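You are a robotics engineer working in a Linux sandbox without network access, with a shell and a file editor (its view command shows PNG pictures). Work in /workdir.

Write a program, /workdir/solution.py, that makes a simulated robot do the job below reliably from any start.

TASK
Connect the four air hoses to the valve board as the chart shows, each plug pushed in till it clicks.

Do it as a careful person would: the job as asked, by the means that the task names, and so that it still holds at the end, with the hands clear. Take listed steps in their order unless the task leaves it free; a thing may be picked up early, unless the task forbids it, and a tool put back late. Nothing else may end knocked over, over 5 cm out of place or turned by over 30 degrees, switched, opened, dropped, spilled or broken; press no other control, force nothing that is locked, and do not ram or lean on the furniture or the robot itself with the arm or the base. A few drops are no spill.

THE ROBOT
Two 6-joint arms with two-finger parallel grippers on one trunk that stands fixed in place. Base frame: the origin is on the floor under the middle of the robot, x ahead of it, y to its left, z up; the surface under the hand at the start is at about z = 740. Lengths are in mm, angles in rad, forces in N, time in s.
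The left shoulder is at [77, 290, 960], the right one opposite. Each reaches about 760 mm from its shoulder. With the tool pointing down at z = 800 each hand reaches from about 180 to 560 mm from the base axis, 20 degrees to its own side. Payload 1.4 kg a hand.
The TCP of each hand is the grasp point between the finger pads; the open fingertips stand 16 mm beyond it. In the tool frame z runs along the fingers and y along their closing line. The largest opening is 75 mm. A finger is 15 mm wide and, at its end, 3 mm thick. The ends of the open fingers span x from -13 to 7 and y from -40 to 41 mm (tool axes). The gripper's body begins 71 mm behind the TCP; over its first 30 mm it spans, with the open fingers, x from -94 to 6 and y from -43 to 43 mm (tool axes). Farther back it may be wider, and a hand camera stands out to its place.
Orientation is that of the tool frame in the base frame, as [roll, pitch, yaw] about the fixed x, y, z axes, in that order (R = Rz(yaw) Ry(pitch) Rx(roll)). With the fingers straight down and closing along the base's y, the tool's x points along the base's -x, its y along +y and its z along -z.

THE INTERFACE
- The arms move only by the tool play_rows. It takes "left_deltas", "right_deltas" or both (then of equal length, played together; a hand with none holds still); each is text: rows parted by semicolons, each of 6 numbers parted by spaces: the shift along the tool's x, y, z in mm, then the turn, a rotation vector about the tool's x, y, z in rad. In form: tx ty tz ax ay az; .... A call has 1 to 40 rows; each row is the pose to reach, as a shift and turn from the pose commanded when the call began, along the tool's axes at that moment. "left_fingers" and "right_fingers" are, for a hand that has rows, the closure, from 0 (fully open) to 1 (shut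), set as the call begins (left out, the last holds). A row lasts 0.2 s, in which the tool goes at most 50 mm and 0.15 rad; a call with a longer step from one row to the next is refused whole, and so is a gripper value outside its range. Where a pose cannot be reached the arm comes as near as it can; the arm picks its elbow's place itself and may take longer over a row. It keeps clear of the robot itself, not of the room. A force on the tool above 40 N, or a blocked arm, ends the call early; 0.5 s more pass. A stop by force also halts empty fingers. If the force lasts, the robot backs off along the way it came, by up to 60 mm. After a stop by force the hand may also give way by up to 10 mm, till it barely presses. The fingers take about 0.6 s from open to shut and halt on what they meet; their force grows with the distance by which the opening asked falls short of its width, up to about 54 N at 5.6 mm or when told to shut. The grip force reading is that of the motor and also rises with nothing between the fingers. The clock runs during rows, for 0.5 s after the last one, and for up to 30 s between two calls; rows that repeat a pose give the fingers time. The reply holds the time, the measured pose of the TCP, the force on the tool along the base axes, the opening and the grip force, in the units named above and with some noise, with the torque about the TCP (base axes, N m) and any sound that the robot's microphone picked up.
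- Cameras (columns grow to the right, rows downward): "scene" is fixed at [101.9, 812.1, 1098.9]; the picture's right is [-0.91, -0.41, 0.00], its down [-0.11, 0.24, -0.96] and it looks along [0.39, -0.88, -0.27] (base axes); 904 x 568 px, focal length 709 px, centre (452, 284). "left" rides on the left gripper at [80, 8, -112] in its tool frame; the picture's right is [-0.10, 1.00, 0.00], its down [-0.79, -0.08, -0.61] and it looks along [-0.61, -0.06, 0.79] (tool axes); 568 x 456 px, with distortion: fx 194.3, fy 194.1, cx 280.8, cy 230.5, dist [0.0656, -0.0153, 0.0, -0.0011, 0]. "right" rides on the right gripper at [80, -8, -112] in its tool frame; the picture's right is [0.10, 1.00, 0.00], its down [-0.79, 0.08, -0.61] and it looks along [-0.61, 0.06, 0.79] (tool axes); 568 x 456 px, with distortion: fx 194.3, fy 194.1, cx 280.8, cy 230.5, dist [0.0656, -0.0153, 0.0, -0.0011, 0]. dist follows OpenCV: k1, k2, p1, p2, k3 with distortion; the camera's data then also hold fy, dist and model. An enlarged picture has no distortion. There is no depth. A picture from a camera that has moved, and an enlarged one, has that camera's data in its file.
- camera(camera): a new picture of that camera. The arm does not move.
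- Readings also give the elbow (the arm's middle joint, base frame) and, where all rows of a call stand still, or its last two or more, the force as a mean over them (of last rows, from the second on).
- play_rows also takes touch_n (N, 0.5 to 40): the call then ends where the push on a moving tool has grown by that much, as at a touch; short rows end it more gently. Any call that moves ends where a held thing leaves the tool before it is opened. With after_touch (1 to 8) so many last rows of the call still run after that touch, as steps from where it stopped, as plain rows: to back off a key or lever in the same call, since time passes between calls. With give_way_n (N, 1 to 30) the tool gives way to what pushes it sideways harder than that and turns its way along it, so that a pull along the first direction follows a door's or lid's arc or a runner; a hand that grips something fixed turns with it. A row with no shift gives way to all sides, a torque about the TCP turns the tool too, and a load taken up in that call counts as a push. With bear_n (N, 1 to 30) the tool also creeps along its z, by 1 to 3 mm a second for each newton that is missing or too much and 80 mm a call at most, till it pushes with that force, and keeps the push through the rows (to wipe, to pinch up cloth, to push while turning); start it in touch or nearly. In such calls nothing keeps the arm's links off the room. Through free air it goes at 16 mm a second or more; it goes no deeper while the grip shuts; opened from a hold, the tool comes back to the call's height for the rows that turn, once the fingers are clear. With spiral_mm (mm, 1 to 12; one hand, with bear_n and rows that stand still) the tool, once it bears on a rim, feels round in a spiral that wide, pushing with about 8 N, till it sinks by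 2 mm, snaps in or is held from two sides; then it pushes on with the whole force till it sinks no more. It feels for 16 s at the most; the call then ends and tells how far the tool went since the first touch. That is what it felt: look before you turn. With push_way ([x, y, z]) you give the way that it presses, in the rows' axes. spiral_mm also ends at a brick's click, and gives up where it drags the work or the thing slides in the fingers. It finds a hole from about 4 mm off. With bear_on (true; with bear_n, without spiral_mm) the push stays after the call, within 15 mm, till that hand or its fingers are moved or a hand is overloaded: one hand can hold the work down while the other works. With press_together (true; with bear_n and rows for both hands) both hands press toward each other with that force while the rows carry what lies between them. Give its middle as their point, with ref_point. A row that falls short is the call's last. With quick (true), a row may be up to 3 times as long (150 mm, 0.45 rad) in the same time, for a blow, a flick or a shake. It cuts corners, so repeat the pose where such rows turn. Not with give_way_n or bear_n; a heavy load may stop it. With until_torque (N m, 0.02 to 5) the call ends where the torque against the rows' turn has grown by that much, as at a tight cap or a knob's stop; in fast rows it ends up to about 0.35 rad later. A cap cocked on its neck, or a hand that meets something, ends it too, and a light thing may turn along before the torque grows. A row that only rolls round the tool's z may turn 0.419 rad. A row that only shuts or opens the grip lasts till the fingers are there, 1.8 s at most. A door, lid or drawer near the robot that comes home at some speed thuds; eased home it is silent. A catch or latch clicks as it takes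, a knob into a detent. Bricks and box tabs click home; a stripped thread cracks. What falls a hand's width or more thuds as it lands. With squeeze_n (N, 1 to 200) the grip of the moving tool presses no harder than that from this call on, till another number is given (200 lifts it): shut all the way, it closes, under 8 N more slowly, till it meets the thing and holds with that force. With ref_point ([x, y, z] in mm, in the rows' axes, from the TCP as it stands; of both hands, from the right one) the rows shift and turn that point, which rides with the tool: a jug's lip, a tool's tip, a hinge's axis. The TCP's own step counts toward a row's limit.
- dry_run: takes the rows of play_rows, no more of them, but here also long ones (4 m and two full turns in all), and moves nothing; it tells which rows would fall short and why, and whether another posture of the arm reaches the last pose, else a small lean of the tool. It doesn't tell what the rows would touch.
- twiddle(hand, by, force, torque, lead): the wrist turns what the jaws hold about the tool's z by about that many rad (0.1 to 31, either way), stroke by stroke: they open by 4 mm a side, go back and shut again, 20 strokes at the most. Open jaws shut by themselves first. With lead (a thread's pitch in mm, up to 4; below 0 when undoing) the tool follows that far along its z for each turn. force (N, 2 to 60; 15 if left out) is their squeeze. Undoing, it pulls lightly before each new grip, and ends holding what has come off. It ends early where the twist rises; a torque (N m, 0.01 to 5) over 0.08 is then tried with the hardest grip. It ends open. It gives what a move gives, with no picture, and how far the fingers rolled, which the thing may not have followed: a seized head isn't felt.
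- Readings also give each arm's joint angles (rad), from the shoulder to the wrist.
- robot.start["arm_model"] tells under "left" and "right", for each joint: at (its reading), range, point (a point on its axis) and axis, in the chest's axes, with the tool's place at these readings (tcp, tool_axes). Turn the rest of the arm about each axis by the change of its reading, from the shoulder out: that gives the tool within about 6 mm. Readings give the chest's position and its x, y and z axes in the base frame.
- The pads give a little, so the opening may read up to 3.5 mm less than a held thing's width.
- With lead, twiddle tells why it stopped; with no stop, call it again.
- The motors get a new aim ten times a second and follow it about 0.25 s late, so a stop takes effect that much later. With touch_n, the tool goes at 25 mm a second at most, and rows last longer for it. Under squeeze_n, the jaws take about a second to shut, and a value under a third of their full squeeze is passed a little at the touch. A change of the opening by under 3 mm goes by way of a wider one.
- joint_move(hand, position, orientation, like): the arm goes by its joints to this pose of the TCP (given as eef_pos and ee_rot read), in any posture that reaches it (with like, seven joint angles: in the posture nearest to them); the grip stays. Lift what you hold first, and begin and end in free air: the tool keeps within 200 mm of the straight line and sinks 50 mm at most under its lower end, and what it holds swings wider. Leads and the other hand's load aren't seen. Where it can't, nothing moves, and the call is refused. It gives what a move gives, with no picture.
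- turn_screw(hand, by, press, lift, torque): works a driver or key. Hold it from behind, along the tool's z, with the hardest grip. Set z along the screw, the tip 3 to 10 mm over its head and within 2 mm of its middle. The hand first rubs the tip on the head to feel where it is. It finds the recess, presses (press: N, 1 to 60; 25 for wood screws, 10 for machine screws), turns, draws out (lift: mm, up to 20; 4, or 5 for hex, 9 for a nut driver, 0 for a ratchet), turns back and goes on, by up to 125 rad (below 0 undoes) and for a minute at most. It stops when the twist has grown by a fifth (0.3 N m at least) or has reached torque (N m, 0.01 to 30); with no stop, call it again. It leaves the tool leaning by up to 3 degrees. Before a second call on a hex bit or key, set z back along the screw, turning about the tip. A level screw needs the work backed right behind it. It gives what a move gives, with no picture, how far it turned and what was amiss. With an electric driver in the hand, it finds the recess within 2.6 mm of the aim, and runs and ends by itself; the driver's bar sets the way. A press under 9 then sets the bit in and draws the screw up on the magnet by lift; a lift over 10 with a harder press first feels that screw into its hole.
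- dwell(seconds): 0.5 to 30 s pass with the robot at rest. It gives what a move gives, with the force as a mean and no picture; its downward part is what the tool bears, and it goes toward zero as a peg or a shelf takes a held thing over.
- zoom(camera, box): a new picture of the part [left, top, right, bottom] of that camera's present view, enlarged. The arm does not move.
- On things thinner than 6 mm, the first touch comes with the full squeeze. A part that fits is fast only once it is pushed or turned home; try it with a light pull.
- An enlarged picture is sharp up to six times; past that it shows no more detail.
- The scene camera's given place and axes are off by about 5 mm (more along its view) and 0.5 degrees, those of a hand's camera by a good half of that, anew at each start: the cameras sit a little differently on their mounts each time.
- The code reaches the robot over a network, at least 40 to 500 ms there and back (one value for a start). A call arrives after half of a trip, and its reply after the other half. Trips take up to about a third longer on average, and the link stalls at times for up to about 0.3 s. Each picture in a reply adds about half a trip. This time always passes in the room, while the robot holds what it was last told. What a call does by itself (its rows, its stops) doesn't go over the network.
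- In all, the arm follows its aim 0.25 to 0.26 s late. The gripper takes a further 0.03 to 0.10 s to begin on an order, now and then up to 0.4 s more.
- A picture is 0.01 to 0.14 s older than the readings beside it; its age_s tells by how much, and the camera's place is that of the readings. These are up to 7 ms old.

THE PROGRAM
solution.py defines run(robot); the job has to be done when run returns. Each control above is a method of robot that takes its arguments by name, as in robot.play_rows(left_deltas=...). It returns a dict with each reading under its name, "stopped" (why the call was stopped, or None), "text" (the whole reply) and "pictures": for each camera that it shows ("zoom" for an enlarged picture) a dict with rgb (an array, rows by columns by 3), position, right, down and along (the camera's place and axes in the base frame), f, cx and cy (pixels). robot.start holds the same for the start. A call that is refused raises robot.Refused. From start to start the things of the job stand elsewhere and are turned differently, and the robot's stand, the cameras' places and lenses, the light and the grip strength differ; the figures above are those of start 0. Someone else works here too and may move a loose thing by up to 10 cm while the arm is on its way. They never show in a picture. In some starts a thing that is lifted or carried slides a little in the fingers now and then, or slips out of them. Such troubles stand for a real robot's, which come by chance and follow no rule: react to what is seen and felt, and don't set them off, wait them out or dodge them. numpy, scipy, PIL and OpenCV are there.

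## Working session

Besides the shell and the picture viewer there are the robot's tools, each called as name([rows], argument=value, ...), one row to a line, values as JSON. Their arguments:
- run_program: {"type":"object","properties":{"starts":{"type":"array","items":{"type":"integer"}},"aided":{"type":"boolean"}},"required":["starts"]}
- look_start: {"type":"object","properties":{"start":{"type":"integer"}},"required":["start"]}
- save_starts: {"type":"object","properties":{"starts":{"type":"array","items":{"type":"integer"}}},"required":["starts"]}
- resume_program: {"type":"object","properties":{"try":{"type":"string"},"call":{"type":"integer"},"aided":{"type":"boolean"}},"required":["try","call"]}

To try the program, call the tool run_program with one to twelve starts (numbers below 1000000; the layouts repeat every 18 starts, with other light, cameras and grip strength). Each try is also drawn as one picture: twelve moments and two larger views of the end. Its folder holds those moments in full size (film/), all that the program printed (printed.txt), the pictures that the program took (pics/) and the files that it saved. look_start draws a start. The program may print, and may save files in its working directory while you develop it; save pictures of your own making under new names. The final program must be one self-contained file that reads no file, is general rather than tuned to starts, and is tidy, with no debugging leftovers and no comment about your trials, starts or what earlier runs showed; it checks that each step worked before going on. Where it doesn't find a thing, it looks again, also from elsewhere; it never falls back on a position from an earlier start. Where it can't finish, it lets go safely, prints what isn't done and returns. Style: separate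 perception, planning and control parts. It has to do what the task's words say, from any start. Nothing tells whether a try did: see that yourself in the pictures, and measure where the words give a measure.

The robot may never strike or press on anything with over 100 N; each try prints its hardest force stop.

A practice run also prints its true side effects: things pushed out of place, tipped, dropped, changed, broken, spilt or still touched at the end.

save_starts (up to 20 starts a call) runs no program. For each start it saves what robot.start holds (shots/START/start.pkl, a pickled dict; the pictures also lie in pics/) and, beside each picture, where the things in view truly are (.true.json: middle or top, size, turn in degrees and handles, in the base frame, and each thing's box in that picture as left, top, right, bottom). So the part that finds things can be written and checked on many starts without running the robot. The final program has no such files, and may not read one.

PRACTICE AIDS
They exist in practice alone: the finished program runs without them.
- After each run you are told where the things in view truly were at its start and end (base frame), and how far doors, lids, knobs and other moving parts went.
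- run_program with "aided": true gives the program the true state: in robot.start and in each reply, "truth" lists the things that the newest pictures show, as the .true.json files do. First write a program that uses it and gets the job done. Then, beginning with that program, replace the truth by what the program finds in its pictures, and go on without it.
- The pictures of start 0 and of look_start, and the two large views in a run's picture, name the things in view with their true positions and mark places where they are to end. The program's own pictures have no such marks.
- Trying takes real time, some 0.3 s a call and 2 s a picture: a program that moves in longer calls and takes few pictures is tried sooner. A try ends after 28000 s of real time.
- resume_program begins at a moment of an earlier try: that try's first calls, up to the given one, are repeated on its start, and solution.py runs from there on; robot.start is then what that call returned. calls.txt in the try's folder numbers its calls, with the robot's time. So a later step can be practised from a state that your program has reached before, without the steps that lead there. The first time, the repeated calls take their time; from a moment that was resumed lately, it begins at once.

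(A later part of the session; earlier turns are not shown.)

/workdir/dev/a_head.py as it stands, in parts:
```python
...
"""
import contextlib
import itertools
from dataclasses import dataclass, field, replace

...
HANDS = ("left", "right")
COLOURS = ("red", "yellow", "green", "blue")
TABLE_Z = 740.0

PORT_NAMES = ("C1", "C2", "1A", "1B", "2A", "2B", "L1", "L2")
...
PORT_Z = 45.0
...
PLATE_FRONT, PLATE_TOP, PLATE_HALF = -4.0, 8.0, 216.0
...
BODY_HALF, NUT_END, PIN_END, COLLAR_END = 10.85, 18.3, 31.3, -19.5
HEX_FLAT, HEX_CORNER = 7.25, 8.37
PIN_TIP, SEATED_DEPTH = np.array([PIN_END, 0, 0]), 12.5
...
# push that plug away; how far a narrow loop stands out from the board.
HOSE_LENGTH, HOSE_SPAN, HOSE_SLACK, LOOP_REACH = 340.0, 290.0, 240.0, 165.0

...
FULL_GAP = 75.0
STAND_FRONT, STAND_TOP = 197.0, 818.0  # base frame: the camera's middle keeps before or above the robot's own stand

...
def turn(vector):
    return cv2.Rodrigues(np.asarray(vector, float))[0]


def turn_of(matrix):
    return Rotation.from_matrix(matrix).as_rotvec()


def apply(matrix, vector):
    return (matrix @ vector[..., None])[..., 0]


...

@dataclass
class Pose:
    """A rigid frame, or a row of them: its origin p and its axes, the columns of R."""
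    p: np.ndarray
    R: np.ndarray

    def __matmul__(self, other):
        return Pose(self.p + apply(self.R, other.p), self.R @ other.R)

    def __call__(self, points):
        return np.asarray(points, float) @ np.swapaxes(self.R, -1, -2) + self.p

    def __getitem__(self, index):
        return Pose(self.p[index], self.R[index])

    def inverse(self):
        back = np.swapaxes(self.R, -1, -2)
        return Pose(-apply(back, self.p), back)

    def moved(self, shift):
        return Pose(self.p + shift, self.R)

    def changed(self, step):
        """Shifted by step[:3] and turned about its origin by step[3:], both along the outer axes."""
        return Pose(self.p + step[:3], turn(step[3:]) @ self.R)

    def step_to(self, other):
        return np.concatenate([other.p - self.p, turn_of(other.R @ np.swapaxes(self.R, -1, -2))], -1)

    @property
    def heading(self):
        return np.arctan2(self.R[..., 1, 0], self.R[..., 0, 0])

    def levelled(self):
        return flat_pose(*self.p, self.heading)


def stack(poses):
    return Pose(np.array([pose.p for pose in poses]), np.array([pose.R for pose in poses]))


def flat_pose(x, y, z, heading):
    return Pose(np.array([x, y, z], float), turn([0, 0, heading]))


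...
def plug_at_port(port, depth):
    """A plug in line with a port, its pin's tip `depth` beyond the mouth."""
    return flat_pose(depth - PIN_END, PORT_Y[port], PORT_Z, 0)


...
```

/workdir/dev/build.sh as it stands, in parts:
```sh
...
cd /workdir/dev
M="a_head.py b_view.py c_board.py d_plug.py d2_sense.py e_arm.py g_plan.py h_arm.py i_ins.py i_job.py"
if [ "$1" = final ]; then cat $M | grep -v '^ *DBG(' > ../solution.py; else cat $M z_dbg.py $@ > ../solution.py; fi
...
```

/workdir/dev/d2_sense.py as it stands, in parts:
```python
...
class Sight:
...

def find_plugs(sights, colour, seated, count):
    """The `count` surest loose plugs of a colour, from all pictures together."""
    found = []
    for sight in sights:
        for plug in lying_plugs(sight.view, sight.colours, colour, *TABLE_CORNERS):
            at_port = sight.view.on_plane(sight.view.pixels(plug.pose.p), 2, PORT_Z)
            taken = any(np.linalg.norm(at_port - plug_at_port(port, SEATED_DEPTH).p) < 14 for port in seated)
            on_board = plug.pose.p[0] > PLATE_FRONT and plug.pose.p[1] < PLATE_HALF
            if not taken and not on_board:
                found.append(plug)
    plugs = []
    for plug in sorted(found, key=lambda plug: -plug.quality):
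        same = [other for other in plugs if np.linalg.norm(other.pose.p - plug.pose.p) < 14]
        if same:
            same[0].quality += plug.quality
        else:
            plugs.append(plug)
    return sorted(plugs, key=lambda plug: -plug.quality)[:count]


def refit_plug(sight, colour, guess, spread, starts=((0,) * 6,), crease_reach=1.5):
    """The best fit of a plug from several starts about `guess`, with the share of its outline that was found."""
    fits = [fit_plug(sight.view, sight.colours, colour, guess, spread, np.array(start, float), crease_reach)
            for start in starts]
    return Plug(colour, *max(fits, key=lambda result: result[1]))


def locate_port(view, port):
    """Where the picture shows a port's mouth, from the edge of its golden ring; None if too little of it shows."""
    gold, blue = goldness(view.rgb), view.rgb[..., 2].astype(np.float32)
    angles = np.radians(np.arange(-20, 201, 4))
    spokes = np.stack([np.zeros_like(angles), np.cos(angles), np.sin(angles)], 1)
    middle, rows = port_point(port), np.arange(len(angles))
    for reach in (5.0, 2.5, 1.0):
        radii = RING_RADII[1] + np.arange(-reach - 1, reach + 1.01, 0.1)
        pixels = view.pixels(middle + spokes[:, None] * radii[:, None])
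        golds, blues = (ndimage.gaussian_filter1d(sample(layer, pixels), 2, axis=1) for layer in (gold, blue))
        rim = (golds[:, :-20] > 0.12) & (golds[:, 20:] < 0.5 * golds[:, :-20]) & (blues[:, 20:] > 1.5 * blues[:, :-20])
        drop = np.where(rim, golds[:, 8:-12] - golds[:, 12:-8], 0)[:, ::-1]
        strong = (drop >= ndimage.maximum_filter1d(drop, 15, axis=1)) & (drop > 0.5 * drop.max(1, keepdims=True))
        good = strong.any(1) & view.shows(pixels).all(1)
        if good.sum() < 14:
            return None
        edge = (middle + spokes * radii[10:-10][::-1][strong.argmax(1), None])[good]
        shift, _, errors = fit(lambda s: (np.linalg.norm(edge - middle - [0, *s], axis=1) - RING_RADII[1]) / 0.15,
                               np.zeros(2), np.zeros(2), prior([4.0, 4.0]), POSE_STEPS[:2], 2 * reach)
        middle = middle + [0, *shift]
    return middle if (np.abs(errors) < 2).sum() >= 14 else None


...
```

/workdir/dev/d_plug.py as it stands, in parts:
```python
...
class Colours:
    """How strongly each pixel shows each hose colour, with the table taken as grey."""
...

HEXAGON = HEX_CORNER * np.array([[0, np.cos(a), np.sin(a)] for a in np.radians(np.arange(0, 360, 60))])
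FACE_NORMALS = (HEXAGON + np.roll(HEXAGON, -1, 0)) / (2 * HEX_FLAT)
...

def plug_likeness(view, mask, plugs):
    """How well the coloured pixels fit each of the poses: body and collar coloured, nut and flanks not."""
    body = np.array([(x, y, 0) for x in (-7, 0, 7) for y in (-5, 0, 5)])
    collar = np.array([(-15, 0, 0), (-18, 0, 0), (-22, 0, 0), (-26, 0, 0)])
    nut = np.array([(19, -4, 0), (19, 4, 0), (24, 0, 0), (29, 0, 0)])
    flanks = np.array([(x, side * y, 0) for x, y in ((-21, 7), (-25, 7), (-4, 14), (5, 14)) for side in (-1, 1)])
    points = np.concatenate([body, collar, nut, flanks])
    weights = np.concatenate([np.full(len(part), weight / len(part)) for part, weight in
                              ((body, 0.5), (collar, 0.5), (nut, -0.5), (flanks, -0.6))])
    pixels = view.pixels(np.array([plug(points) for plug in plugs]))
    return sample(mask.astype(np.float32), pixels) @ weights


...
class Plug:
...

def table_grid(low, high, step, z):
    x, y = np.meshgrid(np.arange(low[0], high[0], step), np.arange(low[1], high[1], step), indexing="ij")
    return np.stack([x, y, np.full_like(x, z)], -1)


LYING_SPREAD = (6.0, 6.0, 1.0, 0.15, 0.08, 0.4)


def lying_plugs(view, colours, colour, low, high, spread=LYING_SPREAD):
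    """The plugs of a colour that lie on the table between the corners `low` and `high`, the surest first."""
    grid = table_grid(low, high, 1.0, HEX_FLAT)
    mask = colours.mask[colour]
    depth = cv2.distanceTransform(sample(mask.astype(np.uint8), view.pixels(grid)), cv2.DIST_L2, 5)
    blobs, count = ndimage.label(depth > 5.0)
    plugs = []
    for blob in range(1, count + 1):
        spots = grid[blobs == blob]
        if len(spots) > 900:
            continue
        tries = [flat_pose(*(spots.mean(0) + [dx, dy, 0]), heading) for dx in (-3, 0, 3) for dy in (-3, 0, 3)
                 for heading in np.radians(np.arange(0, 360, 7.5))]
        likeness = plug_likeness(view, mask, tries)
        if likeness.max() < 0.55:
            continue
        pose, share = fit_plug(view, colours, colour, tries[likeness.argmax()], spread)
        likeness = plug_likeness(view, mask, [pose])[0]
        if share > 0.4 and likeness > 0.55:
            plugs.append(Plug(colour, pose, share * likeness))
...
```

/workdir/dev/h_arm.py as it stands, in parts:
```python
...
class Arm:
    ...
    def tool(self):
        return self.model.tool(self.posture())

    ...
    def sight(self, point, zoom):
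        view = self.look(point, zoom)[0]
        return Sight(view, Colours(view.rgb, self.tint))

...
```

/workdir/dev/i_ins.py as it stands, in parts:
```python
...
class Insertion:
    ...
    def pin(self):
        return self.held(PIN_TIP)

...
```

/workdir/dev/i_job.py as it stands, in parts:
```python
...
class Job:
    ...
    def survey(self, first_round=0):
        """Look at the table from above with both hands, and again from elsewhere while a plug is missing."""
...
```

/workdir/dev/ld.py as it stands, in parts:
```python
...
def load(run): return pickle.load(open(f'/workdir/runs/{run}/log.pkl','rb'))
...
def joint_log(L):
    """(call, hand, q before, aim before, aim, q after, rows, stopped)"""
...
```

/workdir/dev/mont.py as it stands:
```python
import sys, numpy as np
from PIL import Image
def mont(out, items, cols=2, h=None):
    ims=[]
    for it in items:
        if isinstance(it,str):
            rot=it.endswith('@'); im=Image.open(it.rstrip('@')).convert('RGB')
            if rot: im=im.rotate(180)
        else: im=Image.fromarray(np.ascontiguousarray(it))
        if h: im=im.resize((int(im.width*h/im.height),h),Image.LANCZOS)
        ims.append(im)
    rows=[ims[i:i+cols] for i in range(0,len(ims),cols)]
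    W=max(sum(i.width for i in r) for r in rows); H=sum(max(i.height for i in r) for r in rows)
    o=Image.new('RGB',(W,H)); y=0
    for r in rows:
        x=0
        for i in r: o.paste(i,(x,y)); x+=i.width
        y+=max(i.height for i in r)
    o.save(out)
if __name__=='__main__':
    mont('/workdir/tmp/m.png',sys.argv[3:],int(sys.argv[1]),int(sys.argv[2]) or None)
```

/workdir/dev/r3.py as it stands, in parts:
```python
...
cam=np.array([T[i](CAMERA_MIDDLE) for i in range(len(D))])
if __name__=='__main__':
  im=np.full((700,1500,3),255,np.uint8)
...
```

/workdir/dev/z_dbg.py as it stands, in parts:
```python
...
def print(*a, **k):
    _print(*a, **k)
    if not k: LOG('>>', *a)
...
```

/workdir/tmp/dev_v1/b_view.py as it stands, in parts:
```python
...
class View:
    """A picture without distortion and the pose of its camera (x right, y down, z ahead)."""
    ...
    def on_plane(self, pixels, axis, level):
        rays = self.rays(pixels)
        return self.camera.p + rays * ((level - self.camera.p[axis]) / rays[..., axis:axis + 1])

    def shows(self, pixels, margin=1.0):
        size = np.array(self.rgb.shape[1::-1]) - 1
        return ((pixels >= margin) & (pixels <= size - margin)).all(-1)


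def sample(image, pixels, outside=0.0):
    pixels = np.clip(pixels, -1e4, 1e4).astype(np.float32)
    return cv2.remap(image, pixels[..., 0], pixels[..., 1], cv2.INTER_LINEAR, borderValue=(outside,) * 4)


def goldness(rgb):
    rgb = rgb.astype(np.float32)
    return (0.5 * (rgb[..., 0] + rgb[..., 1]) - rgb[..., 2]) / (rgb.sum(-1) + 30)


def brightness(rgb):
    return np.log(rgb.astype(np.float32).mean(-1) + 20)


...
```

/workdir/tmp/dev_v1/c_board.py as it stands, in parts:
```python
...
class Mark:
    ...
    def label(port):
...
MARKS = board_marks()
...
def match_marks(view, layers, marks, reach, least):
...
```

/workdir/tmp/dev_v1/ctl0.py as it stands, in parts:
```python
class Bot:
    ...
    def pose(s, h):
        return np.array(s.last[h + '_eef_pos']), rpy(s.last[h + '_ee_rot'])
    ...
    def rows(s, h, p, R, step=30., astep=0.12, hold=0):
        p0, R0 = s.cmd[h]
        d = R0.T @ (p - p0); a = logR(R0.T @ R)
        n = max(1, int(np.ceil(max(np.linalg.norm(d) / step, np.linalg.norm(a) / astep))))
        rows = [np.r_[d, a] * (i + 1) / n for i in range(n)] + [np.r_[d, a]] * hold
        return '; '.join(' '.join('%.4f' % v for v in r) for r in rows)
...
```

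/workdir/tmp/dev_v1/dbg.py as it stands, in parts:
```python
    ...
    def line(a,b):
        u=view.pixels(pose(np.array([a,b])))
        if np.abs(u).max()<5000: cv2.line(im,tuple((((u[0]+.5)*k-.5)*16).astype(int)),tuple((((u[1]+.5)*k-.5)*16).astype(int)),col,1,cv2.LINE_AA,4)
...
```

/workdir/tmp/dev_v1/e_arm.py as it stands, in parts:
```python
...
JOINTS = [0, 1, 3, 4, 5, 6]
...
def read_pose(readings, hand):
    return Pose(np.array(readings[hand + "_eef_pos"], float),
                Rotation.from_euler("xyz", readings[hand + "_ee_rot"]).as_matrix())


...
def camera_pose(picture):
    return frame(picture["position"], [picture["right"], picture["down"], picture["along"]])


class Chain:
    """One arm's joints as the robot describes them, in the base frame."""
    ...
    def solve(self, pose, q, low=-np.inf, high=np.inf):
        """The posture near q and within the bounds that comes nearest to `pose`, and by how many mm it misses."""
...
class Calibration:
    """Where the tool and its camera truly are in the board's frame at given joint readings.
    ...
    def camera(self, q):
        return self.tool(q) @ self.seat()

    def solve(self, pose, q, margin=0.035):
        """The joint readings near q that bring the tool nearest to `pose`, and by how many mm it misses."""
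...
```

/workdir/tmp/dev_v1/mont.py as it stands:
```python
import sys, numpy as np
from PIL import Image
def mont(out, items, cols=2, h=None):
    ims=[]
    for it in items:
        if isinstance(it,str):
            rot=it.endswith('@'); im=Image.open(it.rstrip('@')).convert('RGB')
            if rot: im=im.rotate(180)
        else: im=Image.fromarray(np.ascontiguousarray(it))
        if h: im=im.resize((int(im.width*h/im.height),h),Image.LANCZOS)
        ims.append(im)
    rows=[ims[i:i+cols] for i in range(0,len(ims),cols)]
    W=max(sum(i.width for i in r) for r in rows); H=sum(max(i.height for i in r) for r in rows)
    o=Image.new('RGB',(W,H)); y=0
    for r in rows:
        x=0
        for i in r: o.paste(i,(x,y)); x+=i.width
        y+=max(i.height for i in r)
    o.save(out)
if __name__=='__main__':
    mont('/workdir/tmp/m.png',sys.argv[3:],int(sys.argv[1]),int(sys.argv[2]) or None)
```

View /workdir/tmp/m.png

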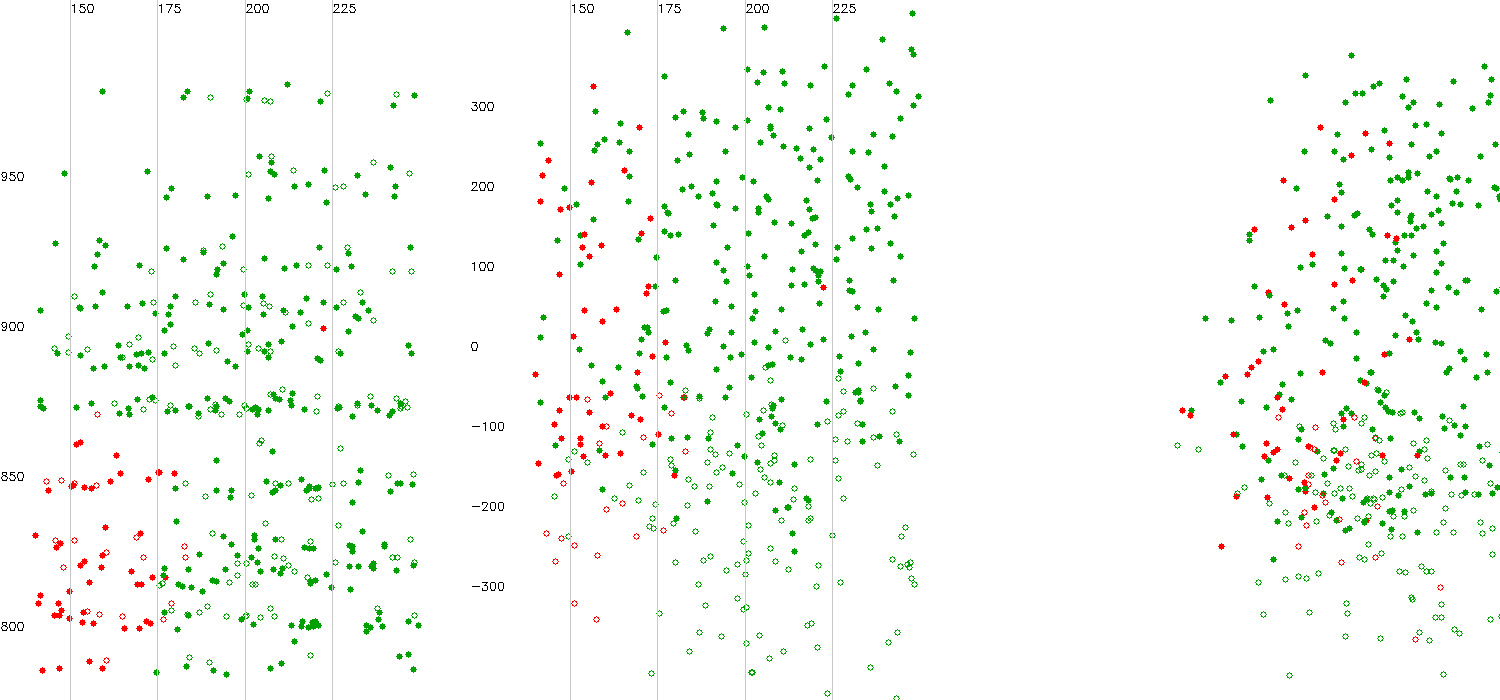

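```bash
cd /workdir/dev; sed -n 426,429p /workdir/runs/021_start14/calls.txt; sed -n 329,332p /workdir/runs/021_start12/calls.txt; python3 - <<'E'
import pickle
L=pickle.load(open('/workdir/runs/021_start14/log.pkl','rb')); print(L[428][2]['text'][:600]); print(L[428][2]['stopped'])
E
cat > v9.py <<'E'
"""collects close looks and survey pictures with calibration and truth"""
exec(open('/workdir/dev/ld.py').read())
C=[];V=[]
for run in sys.argv[1:]:
    L=load(run); notes=pickle.load(open(f'/workdir/runs/{run}/notes.pkl','rb')); st=L[0][2]
    y0={11:-50,16:-50,12:50,17:50}.get(int(run.split('start')[1])%18,0)
    plans=[n for n in notes if n[1]=='plan']; cal={}
    for h in HANDS: cal[h]=Calibration(Chain(st,h),read_pose(st,h).inverse()@camera_pose(st['pictures'][h])); cal[h].values=plans[0][4][h]
    def view(c):
        h=L[c][1]['camera']; last=[x[2] for x in L[:c+1] if h+'_eef_pos' in x[2]][-1]; p=L[c][2]['pictures']['zoom']
        q=cal[h].chain.solve(camera_pose(p)@cal[h].mount.inverse(),np.array(last[h+'_joint angles'])[JOINTS])[0]; K=cal[h].camera(q)
        tr=[(o['name'].split()[0],np.array(o['centre'])-[475,y0,740],o['tilt']) for o in L[c][2].get('truth',[]) if 'plug' in o['name']]
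        return dict(run=run,c=c,hand=h,rgb=p['rgb'],f=p['f'],cen=(p['cx'],p['cy']),cam=(K.p,K.R),tint=plans[0][5][h],truth=tr)
    steps={int(l.split()[0]):l for l in open(f'/workdir/runs/{run}/dbg.txt') if ' STEP ' in l}
    for n in plans[:16]:
        c=n[0]; ids=[]; i=c
        while len(ids)<4: 
            if L[i][0]=='zoom': ids.append(i)
            i-=1
        V.append(dict(run=run,c=c,views=[view(i) for i in ids[::-1]],plugs=n[2],seated=n[3],step=steps.get(c)))
        if c not in steps: continue
        l=steps[c]; col=l.split()[3]; xy=np.array([float(v) for v in l.split('[')[1].split(']')[0].split()])
        p=min((p for p in n[2] if p[0]==col),key=lambda p:np.linalg.norm(p[1]-xy))
        for i in range(c+1,c+8):
            if i<len(L) and L[i][0]=='zoom' and 600<L[i][2]['pictures']['zoom']['f']<850: C.append(dict(view(i),colour=col,guess=p[1:]))
pickle.dump(C,open('/workdir/tmp/close.pkl','wb')); pickle.dump(V,open('/workdir/tmp/survey.pkl','wb')); print(len(C),len(V))
E
python3 v9.py 018_start2 018_start4 021_start0 021_start12 021_start14 021_start16 021_start5 021_start8; ls -la /workdir/tmp/*.pkl
```

```text
426 834.1 s play_rows
427 834.2 s zoom
428 835.6 s play_rows
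429 836.4 s joint_move
329 772.5 s zoom
330 776.1 s play_rows
331 779.9 s play_rows
332 781.1 s joint_move
clock: 835.6
left_eef_pos: [273.1, 391.1, 978.4]
left_ee_rot: [3.122, -0.012, -3.122]
left_contact_force: [-2.8, -1.8, -1.9]
left_ft_torque: [-0.02, 0.03, 0.03]
left_finger_gap: 0.0
left_gripper_force: 45.5
left_joint angles: [-0.33, 0.009, 0.0, 1.826, 1.314, 1.592, -0.311]
left_elbow: [81.1, 307.1, 1223.7]
right_eef_pos: [302.9, -100.2, 779.5]
right_ee_rot: [3.119, 0.518, 2.604]
right_contact_force: [0.1, 0.5, 1.6]
right_ft_torque: [-0.04, 0.08, 0.08]
right_finger_gap: 26.6
right_gripper_force: 0.1
right_joint angles: [0.824, 0.38, 0.0, 2.26, 0.358, 2.072, 1.319]
right_elbow: [140.0, -213.0, 
None
187 97
-rw-r--r-- 1 agent agent    268878 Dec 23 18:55 /workdir/tmp/cal.pkl
-rw-r--r-- 1 agent agent 144518530 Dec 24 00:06 /workdir/tmp/close.pkl
-rw-r--r-- 1 agent agent  99679407 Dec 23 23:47 /workdir/tmp/held.pkl
-rw-r--r-- 1 agent agent      3458 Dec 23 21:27 /workdir/tmp/layouts.pkl
-rw-r--r-- 1 agent agent 299907683 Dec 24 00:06 /workdir/tmp/survey.pkl
```

```bash
cd /workdir/dev; python3 - <<'E'
exec(open('/workdir/dev/ld.py').read())
L=load('021_start12'); ch,J=joint_log(L)
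j=[j for j in J if j[0]==331][0]; c=ch['right']; A=c.tool(j[3]); q=j[3]
for row in L[331][1]['right_deltas'].split(';')[9:]:
    r=np.array([float(v) for v in row.split()]); q,m=c.solve(A@Pose(r[:3],turn(r[3:])),q); print(q,round(float(m),1))
print(L[331][2]['right_joint angles'])
E
cat > v10.py <<'E'
exec(open('/workdir/dev/ld.py').read())
RINGS = np.array([HEXAGON + [x, 0, 0] for x in (-BODY_HALF, BODY_HALF, NUT_END)])
def colourfulness(colours, colour):
    return np.clip(colours.strength[colour] / (colours.light + 12), -0.1, 0.8)
def edge_layers(colours, colour, blur):
    layers = [cv2.GaussianBlur(layer, (0, 0), blur) for layer in (colourfulness(colours, colour), 0.5 * np.log(colours.light + 12))]
    return np.dstack([blur * np.gradient(layer, axis=axis) for layer in layers for axis in (1, 0)]), np.clip(layers[0] / 0.3, 0, 1)
def edge_support(view, slopes, coloured, plugs):
    count = len(plugs.p)
    corners = view.pixels(plugs.p[:, None] + RINGS.reshape(-1, 3) @ np.swapaxes(plugs.R, 1, 2)).reshape(count, 3, 6, 2)
    eye = apply(np.swapaxes(plugs.R, 1, 2), view.camera.p - plugs.p)
    facing = 12 / np.linalg.norm(eye, axis=1, keepdims=True)
    sides = np.clip((eye @ FACE_NORMALS.T - HEX_FLAT) * facing, 0, 1)
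    back, front = np.clip((-eye[:, :1] - BODY_HALF) * facing, 0, 1), np.clip((eye[:, :1] - NUT_END) * facing, 0, 1)
    weights = np.stack([np.maximum(sides, back), sides, 0.6 * np.maximum(sides, front), 0.6 * np.maximum(sides, np.roll(sides, 1, 1))], 1)
    starts = np.concatenate([corners, corners[:, :1]], 1)
    ways = np.concatenate([np.roll(corners, -1, 2), corners[:, 1:2]], 1) - starts
    pixels = starts[..., None, :] + ways[..., None, :] * np.linspace(0.12, 0.88, 5)[:, None]
    middles = pixels[..., 2, :]
    ways = (ways / (np.linalg.norm(ways, axis=-1, keepdims=True) + 1e-9))[..., None, None, :]
    slope = sample(slopes, pixels.reshape(count, -1, 2)).reshape(count, 4, 6, 5, 2, 2)
    along = np.linalg.norm((slope * ways).sum(-1), axis=-1)
    across = np.linalg.norm(slope[..., 0] * ways[..., 1] - slope[..., 1] * ways[..., 0], axis=-1)
    edges = np.clip(across - along, 0, None)
    edges = (edges / (edges + 0.03)).mean(-1) - 0.25
    def fading(points, way): return sample(coloured, points - way), sample(coloured, points + way)
    inside, outside = fading(middles[:, 0], 0.2 * (middles[:, 0] - middles[:, 0].mean(1, keepdims=True)))
    behind, ahead = fading(middles[:, 1], 0.5 * (middles[:, 2] - middles[:, 1]))
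    regions = (inside - outside * (1 - sides)) * back + (behind - ahead) * sides
    return ((edges * weights).sum((1, 2)) / 12 + 0.3 * regions.mean(1)) / (weights.sum((1,2))/12*0.6+0.3*(back+sides).mean(1)) 
def search_plug(sight, colour, guess, spread, tries=2500, BL=(0.85,0.7,0.55,0.42,0.3,0.22,0.17,0.15,0.14)):
    rng = np.random.default_rng(0); spread=np.array(spread)
    def posed(steps): return guess @ Pose(steps[:, :3], Rotation.from_euler('xyz', steps[:, 3:]).as_matrix())
    scale = sight.view.f / np.linalg.norm(guess.p - sight.view.camera.p)
    steps = spread * rng.uniform(-1, 1, (4 * tries, 6))
    for blur, keep in zip(BL, np.geomspace(tries / 8, 10, len(BL)).astype(int)):
        support = edge_support(sight.view, *edge_layers(sight.colours, colour, max(blur * scale,0.6)), posed(steps))
        order = np.argsort(0.016 * np.log1p(10 * (steps / spread) ** 2).sum(1) - support)[:keep]
        best, quality = steps[order], support[order[0]]
        a, b, c = best[rng.integers(keep, size=(3, tries))]
        steps = a + rng.random((tries, 1)) * (b - c) + 0.025 * blur * spread * rng.standard_normal((tries, 6))
        steps = np.concatenate([best, np.clip(steps, -1.2 * spread, 1.2 * spread)])
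    return Plug(colour, posed(best)[0], quality)
def mk(s):
    v=View(s['rgb'],Pose(*s['cam']),s['f'],np.array(s['cen'])); return Sight(v,Colours(v.rgb,s['tint']))
def terr(s,colour,P):
    tr=[t for t in s['truth'] if t[0]==colour]; c=P([10.2,0,0])
    return min((c-t[1] for t in tr),key=np.linalg.norm) if tr else np.full(3,np.nan)
if __name__=='__main__':
    C=pickle.load(open('/workdir/tmp/close.pkl','rb'))[::2]; rows=[]; t=0
    for k,s in enumerate(C):
        si=mk(s); g=Pose(*s['guess']).levelled(); o=refit_plug(si,s['colour'],g,(6.0, 6.0, 4.0, 0.3, 0.15, 0.3))
        t0=time.time(); n=search_plug(si,s['colour'],g,(12,12,7,0.2,0.12,0.3),1500); t+=time.time()-t0
        back=g.inverse()(si.view.camera.p)[0]<0; d=o.pose.inverse()@n.pose
        rows.append([k,back,o.quality,n.quality,*g.R.T@terr(s,s['colour'],o.pose),*g.R.T@terr(s,s['colour'],n.pose),*d.p,np.degrees(turn_of(d.R)[2])])
    R=np.array(rows); print('t',t/len(C))
    for b in (1,0):
        r=R[R[:,1]==b]; print('from behind' if b else 'front',len(r),'q',r[:,2:4].mean(0),r[:,2:4].min(0),'\n old',np.nanmean(r[:,4:7],0),np.nanstd(r[:,4:7],0),'new',np.nanmean(r[:,7:10],0),np.nanstd(r[:,7:10],0),'diff',r[:,10:].mean(0),r[:,10:].std(0))
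    print(R[(np.abs(R[:,10:13]).max(1)>3)|(np.abs(R[:,13])>4)|(R[:,3]<0.55)].round(1))
E
python3 v10.py
```

```text
[0.97 0.85 1.06 0.73 1.47 0.07] 0.0
[1.01 0.92 0.98 0.68 1.46 0.  ] 0.0
[ 1.04  1.01  0.87  0.65  1.44 -0.06] 0.0
[ 1.06  1.12  0.72  0.65  1.41 -0.13] 0.0
[ 1.09  1.29  0.44  0.74  1.39 -0.2 ] 0.0
[ 1.09  1.21  0.61  0.59  1.39 -0.2 ] 0.0
[ 1.09  1.21  0.61  0.59  1.39 -0.2 ] 0.0
[ 1.09  1.21  0.61  0.59  1.39 -0.2 ] 0.0
[1.068, 1.337, 0.0, 0.297, 0.78, 1.412, -0.175]
t 0.38702295435235856
from behind 68 q [0.84 0.69] [0.33 0.55] 
 old [ 1.73 -0.12 -0.76] [2.05 1.9  1.13] new [ 0.46 -0.02  0.16] [1.25 1.92 0.52] diff [-1.23  0.17  1.01 -0.25] [1.93 0.75 1.32 0.99]
front 26 q [0.91 0.56] [0.87 0.51] 
 old [-1.16  0.56 -1.39] [1.12 0.69 0.69] new [-0.52  0.53 -0.37] [1.03 0.67 0.39] diff [ 0.63 -0.04  1.06  0.05] [0.4  0.1  0.65 0.42]
[[ 14.    1.    0.3   0.6   6.6   0.6  -3.7   1.3   4.1   0.   -4.7   4.7   4.7  -1.1]
 [ 24.    1.    0.7   0.7   3.8  -2.1  -1.9   0.4  -1.9   0.7  -3.4   0.2   3.    0.7]
 [ 26.    0.    0.9   0.5  -0.2  -1.1  -0.9   0.2  -1.2  -0.2   0.4  -0.1   0.8  -0.5]
 [ 27.    0.    0.9   0.5  -0.   -0.3  -1.3   0.3  -0.2  -0.8   0.4   0.    0.7   0.2]
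 [ 28.    0.    0.9   0.5  -0.5   0.1  -1.3  -0.2   0.1  -0.9   0.4   0.1   0.5  -0.1]
 [ 29.    0.    0.9   0.5   0.3   0.2  -1.1   0.7   0.2  -0.6   0.4   0.1   0.6  -0.3]
 [ 30.    0.    0.9   0.5  -0.4  -0.5  -1.1   0.   -0.5  -0.5   0.4   0.    0.6  -0. ]
 [ 31.    0.    0.9   0.5  -0.1   0.2  -1.2   0.4   0.2  -0.3   0.5   0.1   0.9  -0.3]
 [ 32.    0.    0.9   0.5   0.1  -0.2  -1.3   0.5  -0.1  -0.7   0.4   0.    0.6   0.3]
 [ 36.    0.    0.9   0.5  -2.6   1.   -1.1  -2.1   0.9  -0.2   0.5   0.    1.1  -0.2]
 [ 38.    1.    0.7   0.6  -7.1  -3.6   5.    0.1  -2.5   0.2   8.2   2.   -5.2  -2.7]
 [ 40.    1.    0.7   0.6   3.9  -2.6  -2.3   1.   -1.8   0.7  -2.9   0.8   3.3  -0.2]
 [ 41.    1.    0.5   0.7   1.    3.5   0.2  -0.1   3.1   0.4  -0.9   0.7   2.4  -6.3]
 [ 49.    0.    0.9   0.5  -0.5   0.   -0.5  -0.2   0.1   0.2   0.3  -0.1   0.5   1.1]
 [ 67.    1.    0.8   0.7   3.   -3.3  -1.6  -0.3  -3.3   0.1  -3.3   0.1   1.8  -0.1]
 [ 68.    1.    0.5   0.7  10.6   1.7  -5.4  -0.4   3.6   0.3 -10.6   3.3   6.4  -2.4]
 [ 69.    1.    0.7   0.7   2.7  -3.3  -1.   -0.4  -3.3   0.6  -3.1  -0.1   1.9   0.1]]
```

```bash
cp -r /workdir/dev /workdir/tmp/dev_v2; cd /workdir/dev; python3 - <<'E'
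s=open('d_plug.py').read()
head=s[:s.index("HEXAGON = ")]
new=head+'''@dataclass
class Sight:
    """A picture, its colours, and its pixels per mm at the point that was looked at."""
    view: View
    colours: Colours
    scale: float

    @functools.cached_property
    def hose_bits(self):
        """For each pixel, one bit for each hose colour that shows within about a millimetre."""
        room = np.ones((2 * int(1.2 * self.scale + 0.5) + 1,) * 2, np.uint8)
        return sum(cv2.dilate(self.colours.mask[colour].astype(np.uint8), room) * BIT[colour] for colour in COLOURS)


@dataclass
class Plug:
    """A plug; its x runs from the middle of its coloured body towards its pin."""
    colour: str
    pose: Pose
    quality: float = 1.0
    radius, height = HEX_CORNER, HEX_FLAT


@dataclass
class Stretch:
    """A short, straight piece of a hose that lies on the table; its x runs along it."""
    colour: str
    pose: Pose
    radius = height = HOSE_RADIUS


def distance(part, other):
    return np.linalg.norm(part.pose.p - other.pose.p)


HEXAGON = HEX_CORNER * np.array([[0, np.cos(a), np.sin(a)] for a in np.radians(np.arange(0, 360, 60))])
FACE_NORMALS = (HEXAGON + np.roll(HEXAGON, -1, 0)) / (2 * HEX_FLAT)
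PLUG_CORNERS = np.concatenate([HEXAGON + [x, 0, 0] for x in (-BODY_HALF, BODY_HALF, NUT_END)])
BLURS = (0.85, 0.7, 0.55, 0.42, 0.3, 0.22, 0.17, 0.15, 0.14)


def edge_support(view, layers, plugs):
    """How well a picture bears out each of the poses, by the edges of the body and the nut and by the colour.

    `layers` are the picture's colourfulness and its brightness.
    """
    count = len(plugs.p)
    back_turn = np.swapaxes(plugs.R, 1, 2)
    corners = view.pixels(plugs.p[:, None] + PLUG_CORNERS @ back_turn).reshape(count, 3, 6, 2)
    eye = apply(back_turn, view.camera.p - plugs.p)
    sides, back, front = (np.clip(12 * beyond / np.linalg.norm(eye, axis=1, keepdims=True), 0, 1) for beyond in
                          (eye @ FACE_NORMALS.T - HEX_FLAT, -eye[:, :1] - BODY_HALF, eye[:, :1] - NUT_END))
    weights = np.stack([np.maximum(sides, back), sides, 0.6 * np.maximum(sides, front),
                        0.6 * np.maximum(sides, np.roll(sides, 1, 1))], 1)
    starts = np.concatenate([corners, corners[:, :1]], 1)
    ways = np.concatenate([np.roll(corners, -1, 2), corners[:, 1:2]], 1) - starts
    pixels = starts[..., None, :] + ways[..., None, :] * np.linspace(0.12, 0.88, 5)[:, None]
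    ways = (ways / (np.linalg.norm(ways, axis=-1, keepdims=True) + 1e-9))[..., None, None, :]
    slopes = sample(layers[..., 1:], pixels.reshape(count, -1, 2)).reshape(count, 4, 6, 5, 2, 2)
    along = np.linalg.norm((slopes * ways).sum(-1), axis=-1)
    across = np.linalg.norm(slopes[..., 0] * ways[..., 1] - slopes[..., 1] * ways[..., 0], axis=-1)
    edges = np.clip(across - along, 0, None)
    edges = (edges / (edges + 0.03)).mean(-1) - 0.25

    rear, fore, nut = np.moveaxis(pixels[:, :3, :, 2], 1, 0)
    outward, forward = 0.2 * (rear - rear.mean(1, keepdims=True)), 0.5 * (nut - fore)
    inside, outside, behind, ahead = (sample(layers[..., 0], spots) for spots in
                                      (rear - outward, rear + outward, fore - forward, fore + forward))
    regions = (inside - outside * (1 - sides)) * back + (behind - ahead) * sides
    return (((edges * weights).sum((1, 2)) + 0.6 * regions.sum(1)) /
            (0.6 * weights.sum((1, 2)) + 0.6 * (back + sides).sum(1) + 1e-9))


def edge_layers(colours, colour, blur):
    """Where a picture has the colour, and the slopes of that colour and of the brightness along its rows and columns."""
    light = colours.light + 12
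    layers = [cv2.GaussianBlur(layer, (0, 0), blur) for layer in
              (np.clip(colours.strength[colour] / light, -0.1, 0.8), 0.5 * np.log(light))]
    slopes = [blur * np.gradient(layer, axis=axis) for layer in layers for axis in (1, 0)]
    return np.dstack([np.clip(layers[0] / 0.3, 0, 1), *slopes])


def search_plug(sight, colour, guess, spread, tries=2500):
    """The plug's pose that a picture bears out best, within `spread` along and about the axes of `guess`.

    A swarm of poses is bred round after round, against ever less blurred edges.
    """
    def posed(steps):
        return guess @ Pose(steps[:, :3], Rotation.from_euler("xyz", steps[:, 3:]).as_matrix())

    chance, spread = np.random.default_rng(0), np.array(spread)
    steps = spread * chance.uniform(-1, 1, (4 * tries, 6))
    for blur, keep in zip(BLURS, np.geomspace(tries / 8, 10, len(BLURS)).astype(int)):
        support = edge_support(sight.view, edge_layers(sight.colours, colour, max(blur * sight.scale, 0.6)), posed(steps))
        order = np.argsort(0.016 * np.log1p(10 * (steps / spread) ** 2).sum(1) - support)[:keep]
        best, quality = steps[order], support[order[0]]
        a, b, c = best[chance.integers(keep, size=(3, tries))]
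        steps = a + chance.random((tries, 1)) * (b - c) + 0.025 * blur * spread * chance.standard_normal((tries, 6))
        steps = np.concatenate([best, np.clip(steps, -1.2 * spread, 1.2 * spread)])
    return Plug(colour, posed(best)[0], quality)


'''
new+=s[s.index("def plug_likeness"):s.index("@dataclass\nclass Plug")]
new+='''def table_grid(low, high, step, z):
    x, y = np.meshgrid(np.arange(low[0], high[0], step), np.arange(low[1], high[1], step), indexing="ij")
    return np.stack([x, y, np.full_like(x, z)], -1)


TABLE_CORNERS = ((-255.0, -298.0), (40.0, 440.0))


def lying_plugs(sight, colour):
    """The plugs of a colour that one picture shows lying on the table."""
    view, mask, grid = sight.view, sight.colours.mask[colour], table_grid(*TABLE_CORNERS, 1.0, HEX_FLAT)
    depth = cv2.distanceTransform(sample(mask.astype(np.uint8), view.pixels(grid)), cv2.DIST_L2, 5)
    blobs, count = ndimage.label(depth > 5.0)
    for blob in range(1, count + 1):
        spots = grid[blobs == blob]
        middle = spots.mean(0)
        if len(spots) > 900 or (middle[0] > PLATE_FRONT and middle[1] < PLATE_HALF):
            continue
        tries = [flat_pose(*(middle + [dx, dy, 0]), heading) for dx in (-3, 0, 3) for dy in (-3, 0, 3)
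                 for heading in np.radians(np.arange(0, 360, 7.5))]
        likeness = plug_likeness(view, mask, tries)
        if likeness.max() > 0.5:
            plug = search_plug(sight, colour, tries[likeness.argmax()], (5.0, 4.0, 1.0, 0.1, 0.05, 0.25), 300)
            likeness = plug_likeness(view, mask, [plug.pose])[0]
            if plug.quality > 0.25 and likeness > 0.5:
                yield replace(plug, quality=plug.quality * likeness)
'''
open('d_plug.py','w').write(new)

s=open('d2_sense.py').read()
new='''

def find_plugs(sights, colour, seated, count):
    """The `count` surest loose plugs of a colour, from all pictures together."""
    found = []
    for sight in sights:
        for plug in lying_plugs(sight, colour):
            at_port = sight.view.on_plane(sight.view.pixels(plug.pose.p), 2, PORT_Z)
            if all(np.linalg.norm(at_port - plug_at_port(port, SEATED_DEPTH).p) > 14 for port in seated):
                found.append(plug)
    plugs = []
    for plug in sorted(found, key=lambda plug: -plug.quality):
        same = [other for other in plugs if distance(plug, other) < 14]
        if same:
            same[0].quality += plug.quality
        else:
            plugs.append(plug)
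    return sorted(plugs, key=lambda plug: -plug.quality)[:count]


def silhouette(view, plug):
    """The pixels that a plug's body and collar cover, with a little room round them."""
    corners = np.concatenate([1.25 * HEXAGON + [x, 0, 0] for x in (-BODY_HALF - 2, NUT_END)] +
                             [0.7 * HEXAGON + [COLLAR_END - 2, 0, 0]])
    pixels = np.clip(view.pixels(plug(corners)), -5000, 5000).astype(np.int32)
    return cv2.fillConvexPoly(np.zeros(view.rgb.shape[:2], np.uint8), cv2.convexHull(pixels), 1) > 0


def hose_bits_at(sights, points, but=None, least=1):
    """The hose colours at points in space, on which all pictures that show a point agree; `but` is left out."""
    agreed, seen = np.full(points.shape[:-1], sum(BIT.values()), np.uint8), 0
    for sight in sights:
        pixels = sight.view.pixels(points)
        shown = sight.view.shows(pixels)
        columns, rows = np.moveaxis(np.rint(pixels * shown[..., None]).astype(int), -1, 0)
        hidden = sight.colours.black | silhouette(sight.view, but.pose) if isinstance(but, Plug) else sight.colours.black
        shown &= ~hidden[rows, columns]
        agreed[shown] &= sight.hose_bits[rows, columns][shown]
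        seen = seen + shown
    return agreed * (seen >= least)


def find_stretches(sights, colours, low, high):
    """Pieces of hose that lie on the table between the corners `low` and `high`, one every 8 mm or so."""
    grid = table_grid(low, high, 1.0, HOSE_RADIUS)
    bits = hose_bits_at(sights, grid, least=min(len(sights), 2))
    x, y = np.mgrid[-11:12, -11:12].astype(np.float32)
    window = np.float32(np.hypot(x, y) <= 11)
    stretches = []
    for colour in colours:
        mask = np.float32(bits & BIT[colour] > 0)
        area, *moments = (cv2.filter2D(mask, -1, window * weight) for weight in (1, x, y, x * x, x * y, y * y))
        mx, my, xx, xy, yy = np.array(moments) / np.maximum(area, 1)
        mean, half = (xx + yy) / 2, np.hypot((xx - yy) / 2, xy)
        ridge = (mask > 0) & (area > 60) & (np.hypot(mx, my) < 0.9) & (mean + half > 30) & (mean - half < 8.5)
        taken = np.zeros(mask.shape, np.uint8)
        for cell in zip(*np.nonzero(ridge)):
            if not taken[cell]:
                cv2.circle(taken, (int(cell[1]), int(cell[0])), 7, 1, -1)
                heading = 0.5 * np.arctan2(2 * xy[cell], xx[cell] - yy[cell])
                stretches.append(Stretch(colour, flat_pose(*(grid[cell] + [mx[cell], my[cell], 0]), heading)))
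    return stretches


@dataclass
class Table:
    """What a round of pictures shows of the table."""
    sights: list
    plugs: list = field(default_factory=list)
    stretches: list = field(default_factory=list)

    def cluttered(self, points, but):
        """Which points lie in something coloured other than the part `but`."""
        bits = hose_bits_at(self.sights, points, but)
        return (bits if isinstance(but, Plug) else bits & (sum(BIT.values()) - BIT[but.colour])) > 0

    def neighbours(self, part):
        """The plugs and the other colours' stretches that lie near a part."""
        others = [plug for plug in self.plugs if plug.colour != part.colour or distance(plug, part) > 14]
        others += [stretch for stretch in self.stretches if stretch.colour != part.colour]
        return [other for other in others if distance(other, part) < 55]


def empty_ports(sights):
    """The ports whose golden ring some picture shows whole."""
    return {mark.port for sight in sights for mark, _ in match_marks(
        sight.view, {True: goldness(sight.view.rgb)}, [mark for mark in MARKS if mark.ring], 5.5, 0.85)}


'''+s[s.index("def locate_port"):]
open('d2_sense.py','w').write(new)
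s=open('a_head.py').read()
s=s.replace("import contextlib\n","import contextlib\nimport functools\n")
s=s.replace('''TABLE_Z = 740.0
''','''BIT = {colour: 1 << index for index, colour in enumerate(COLOURS)}
TABLE_Z = 740.0
''')
s=s.replace("HOSE_LENGTH, HOSE_SPAN","HOSE_RADIUS = 2.75\nHOSE_LENGTH, HOSE_SPAN").replace("STAND_FRONT, STAND_TOP = 197.0, 818.0","STAND_FRONT, STAND_TOP = 203.0, 872.0")
open('a_head.py','w').write(s)
E
cat > v11.py <<'E'
import pickle,sys,time,os
sys.path.insert(0,"/workdir/dev")
for f in ('a_head','b_view','c_board','d_plug','d2_sense','dbg'): exec(open('/workdir/dev/'+f+'.py').read())
from mont import mont
np.set_printoptions(precision=2,suppress=True,linewidth=200)
CH=['red','blue','blue','red','yellow','green','green','yellow']
def mk(s,point=None):
    v=View(s['rgb'],Pose(*s['cam']),s['f'],np.array(s['cen']))
    if point is None: point=v.on_plane(np.array([284.,226.]),2,0)
    return Sight(v,Colours(v.rgb,s['tint']),v.f/np.linalg.norm(v.camera.p-point))
BGR={'red':(255,0,0),'green':(0,255,0),'blue':(0,128,255),'yellow':(255,255,0)}
def topview(table,k=1.3):
    g=table_grid((-255,-330),(60,440),1/k,3.)[::-1,::-1]; im=np.zeros(g.shape,np.float32); n=np.zeros(g.shape[:2]+(1,))
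    for s in table.sights[:4]:
        px=s.view.pixels(g); ok=s.view.shows(px)[...,None]; im+=sample(s.view.rgb,px)*ok; n+=ok
    im=np.ascontiguousarray(np.clip(im/np.maximum(n,1),0,255).astype(np.uint8))
    P=lambda p:(int((440-p[1])*k),int((60-p[0])*k))
    for s in table.stretches: cv2.line(im,P(s.pose([-3,0,0])),P(s.pose([3,0,0])),(255,255,255),1); cv2.circle(im,P(s.pose.p),1,(0,0,0),-1)
    for p in table.plugs: cv2.arrowedLine(im,P(p.pose.p),P(p.pose([31,0,0])),(255,0,255),1)
    return im,P
def table_of(v):
    t=Table([mk(s) for s in v['views']])
    t.plugs=[p for c in COLOURS for p in find_plugs(t.sights,c,v['seated'],sum(CH[i]==c and i not in v['seated'] for i in range(8)))]
    t.stretches=find_stretches(t.sights,COLOURS,*TABLE_CORNERS); return t
if __name__=='__main__':
  V=pickle.load(open('/workdir/tmp/survey.pkl','rb')); E=[]; T=[]
  for k,v in enumerate(V):
    t0=time.time(); sights=[mk(s) for s in v['views']]; truth={(t[0],*t[1]) for s in v['views'] for t in s['truth']}; msg=''
    for c in COLOURS:
        tr=[np.array(t[1:]) for t in truth if t[0]==c and 0<t[3]<25]; ps=find_plugs(sights,c,v['seated'],9)
        for p in ps:
            d=[p.pose([10.2,0,0])-t for t in tr]
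            if d and min(map(np.linalg.norm,d))<9: E.append([*min(d,key=np.linalg.norm),p.quality])
            else: msg+=f' FALSE {c}{p.pose.p.round()}h{np.degrees(p.pose.heading):.0f}q{p.quality:.2f}'
        for t in tr:
            if not any(np.linalg.norm(p.pose([10.2,0,0])-t)<9 for p in ps) and str(t.round(-1)) not in msg: msg+=f' MISS {c}{t.round(-1)}'
    T.append(time.time()-t0); em=empty_ports(sights)
    if em&set(v['seated']) or len(em)+len(v['seated'])<8: msg+=f' PORTS false-empty {em&set(v["seated"])} unseen {set(range(8))-em-set(v["seated"])}'
    if msg: print(k,v['run'],v['c'],msg,flush=True)
  E=np.array(E); print(len(E),E.mean(0),E.std(0),np.percentile(E[:,3],[0,2,10]),np.mean(T))
E
python3 v11.py
```

```text
15 018_start4 224  FALSE red[-240.   22.    7.]h171q0.84
34 021_start12 83  PORTS false-empty set() unseen {0, 1}
35 021_start12 139  MISS red[-170. -140.   10.] FALSE blue[ -72. -215.    7.]h-86q0.24 MISS blue[ -70. -230.   10.] PORTS false-empty set() unseen {7}
36 021_start12 168  MISS red[-170. -140.   10.] PORTS false-empty set() unseen {7}
47 021_start14 73  PORTS false-empty set() unseen {0}
49 021_start14 139  PORTS false-empty set() unseen {0}
51 021_start14 190  PORTS false-empty set() unseen {7}
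52 021_start14 224  PORTS false-empty set() unseen {1}
80 021_start5 224  PORTS false-empty set() unseen {1}
81 021_start5 281  PORTS false-empty set() unseen {1}
445 [-1.05 -0.17  0.19  1.12] [1.21 1.44 0.3  0.4 ] [0.35 0.47 0.58] 1.4170189346234823
```

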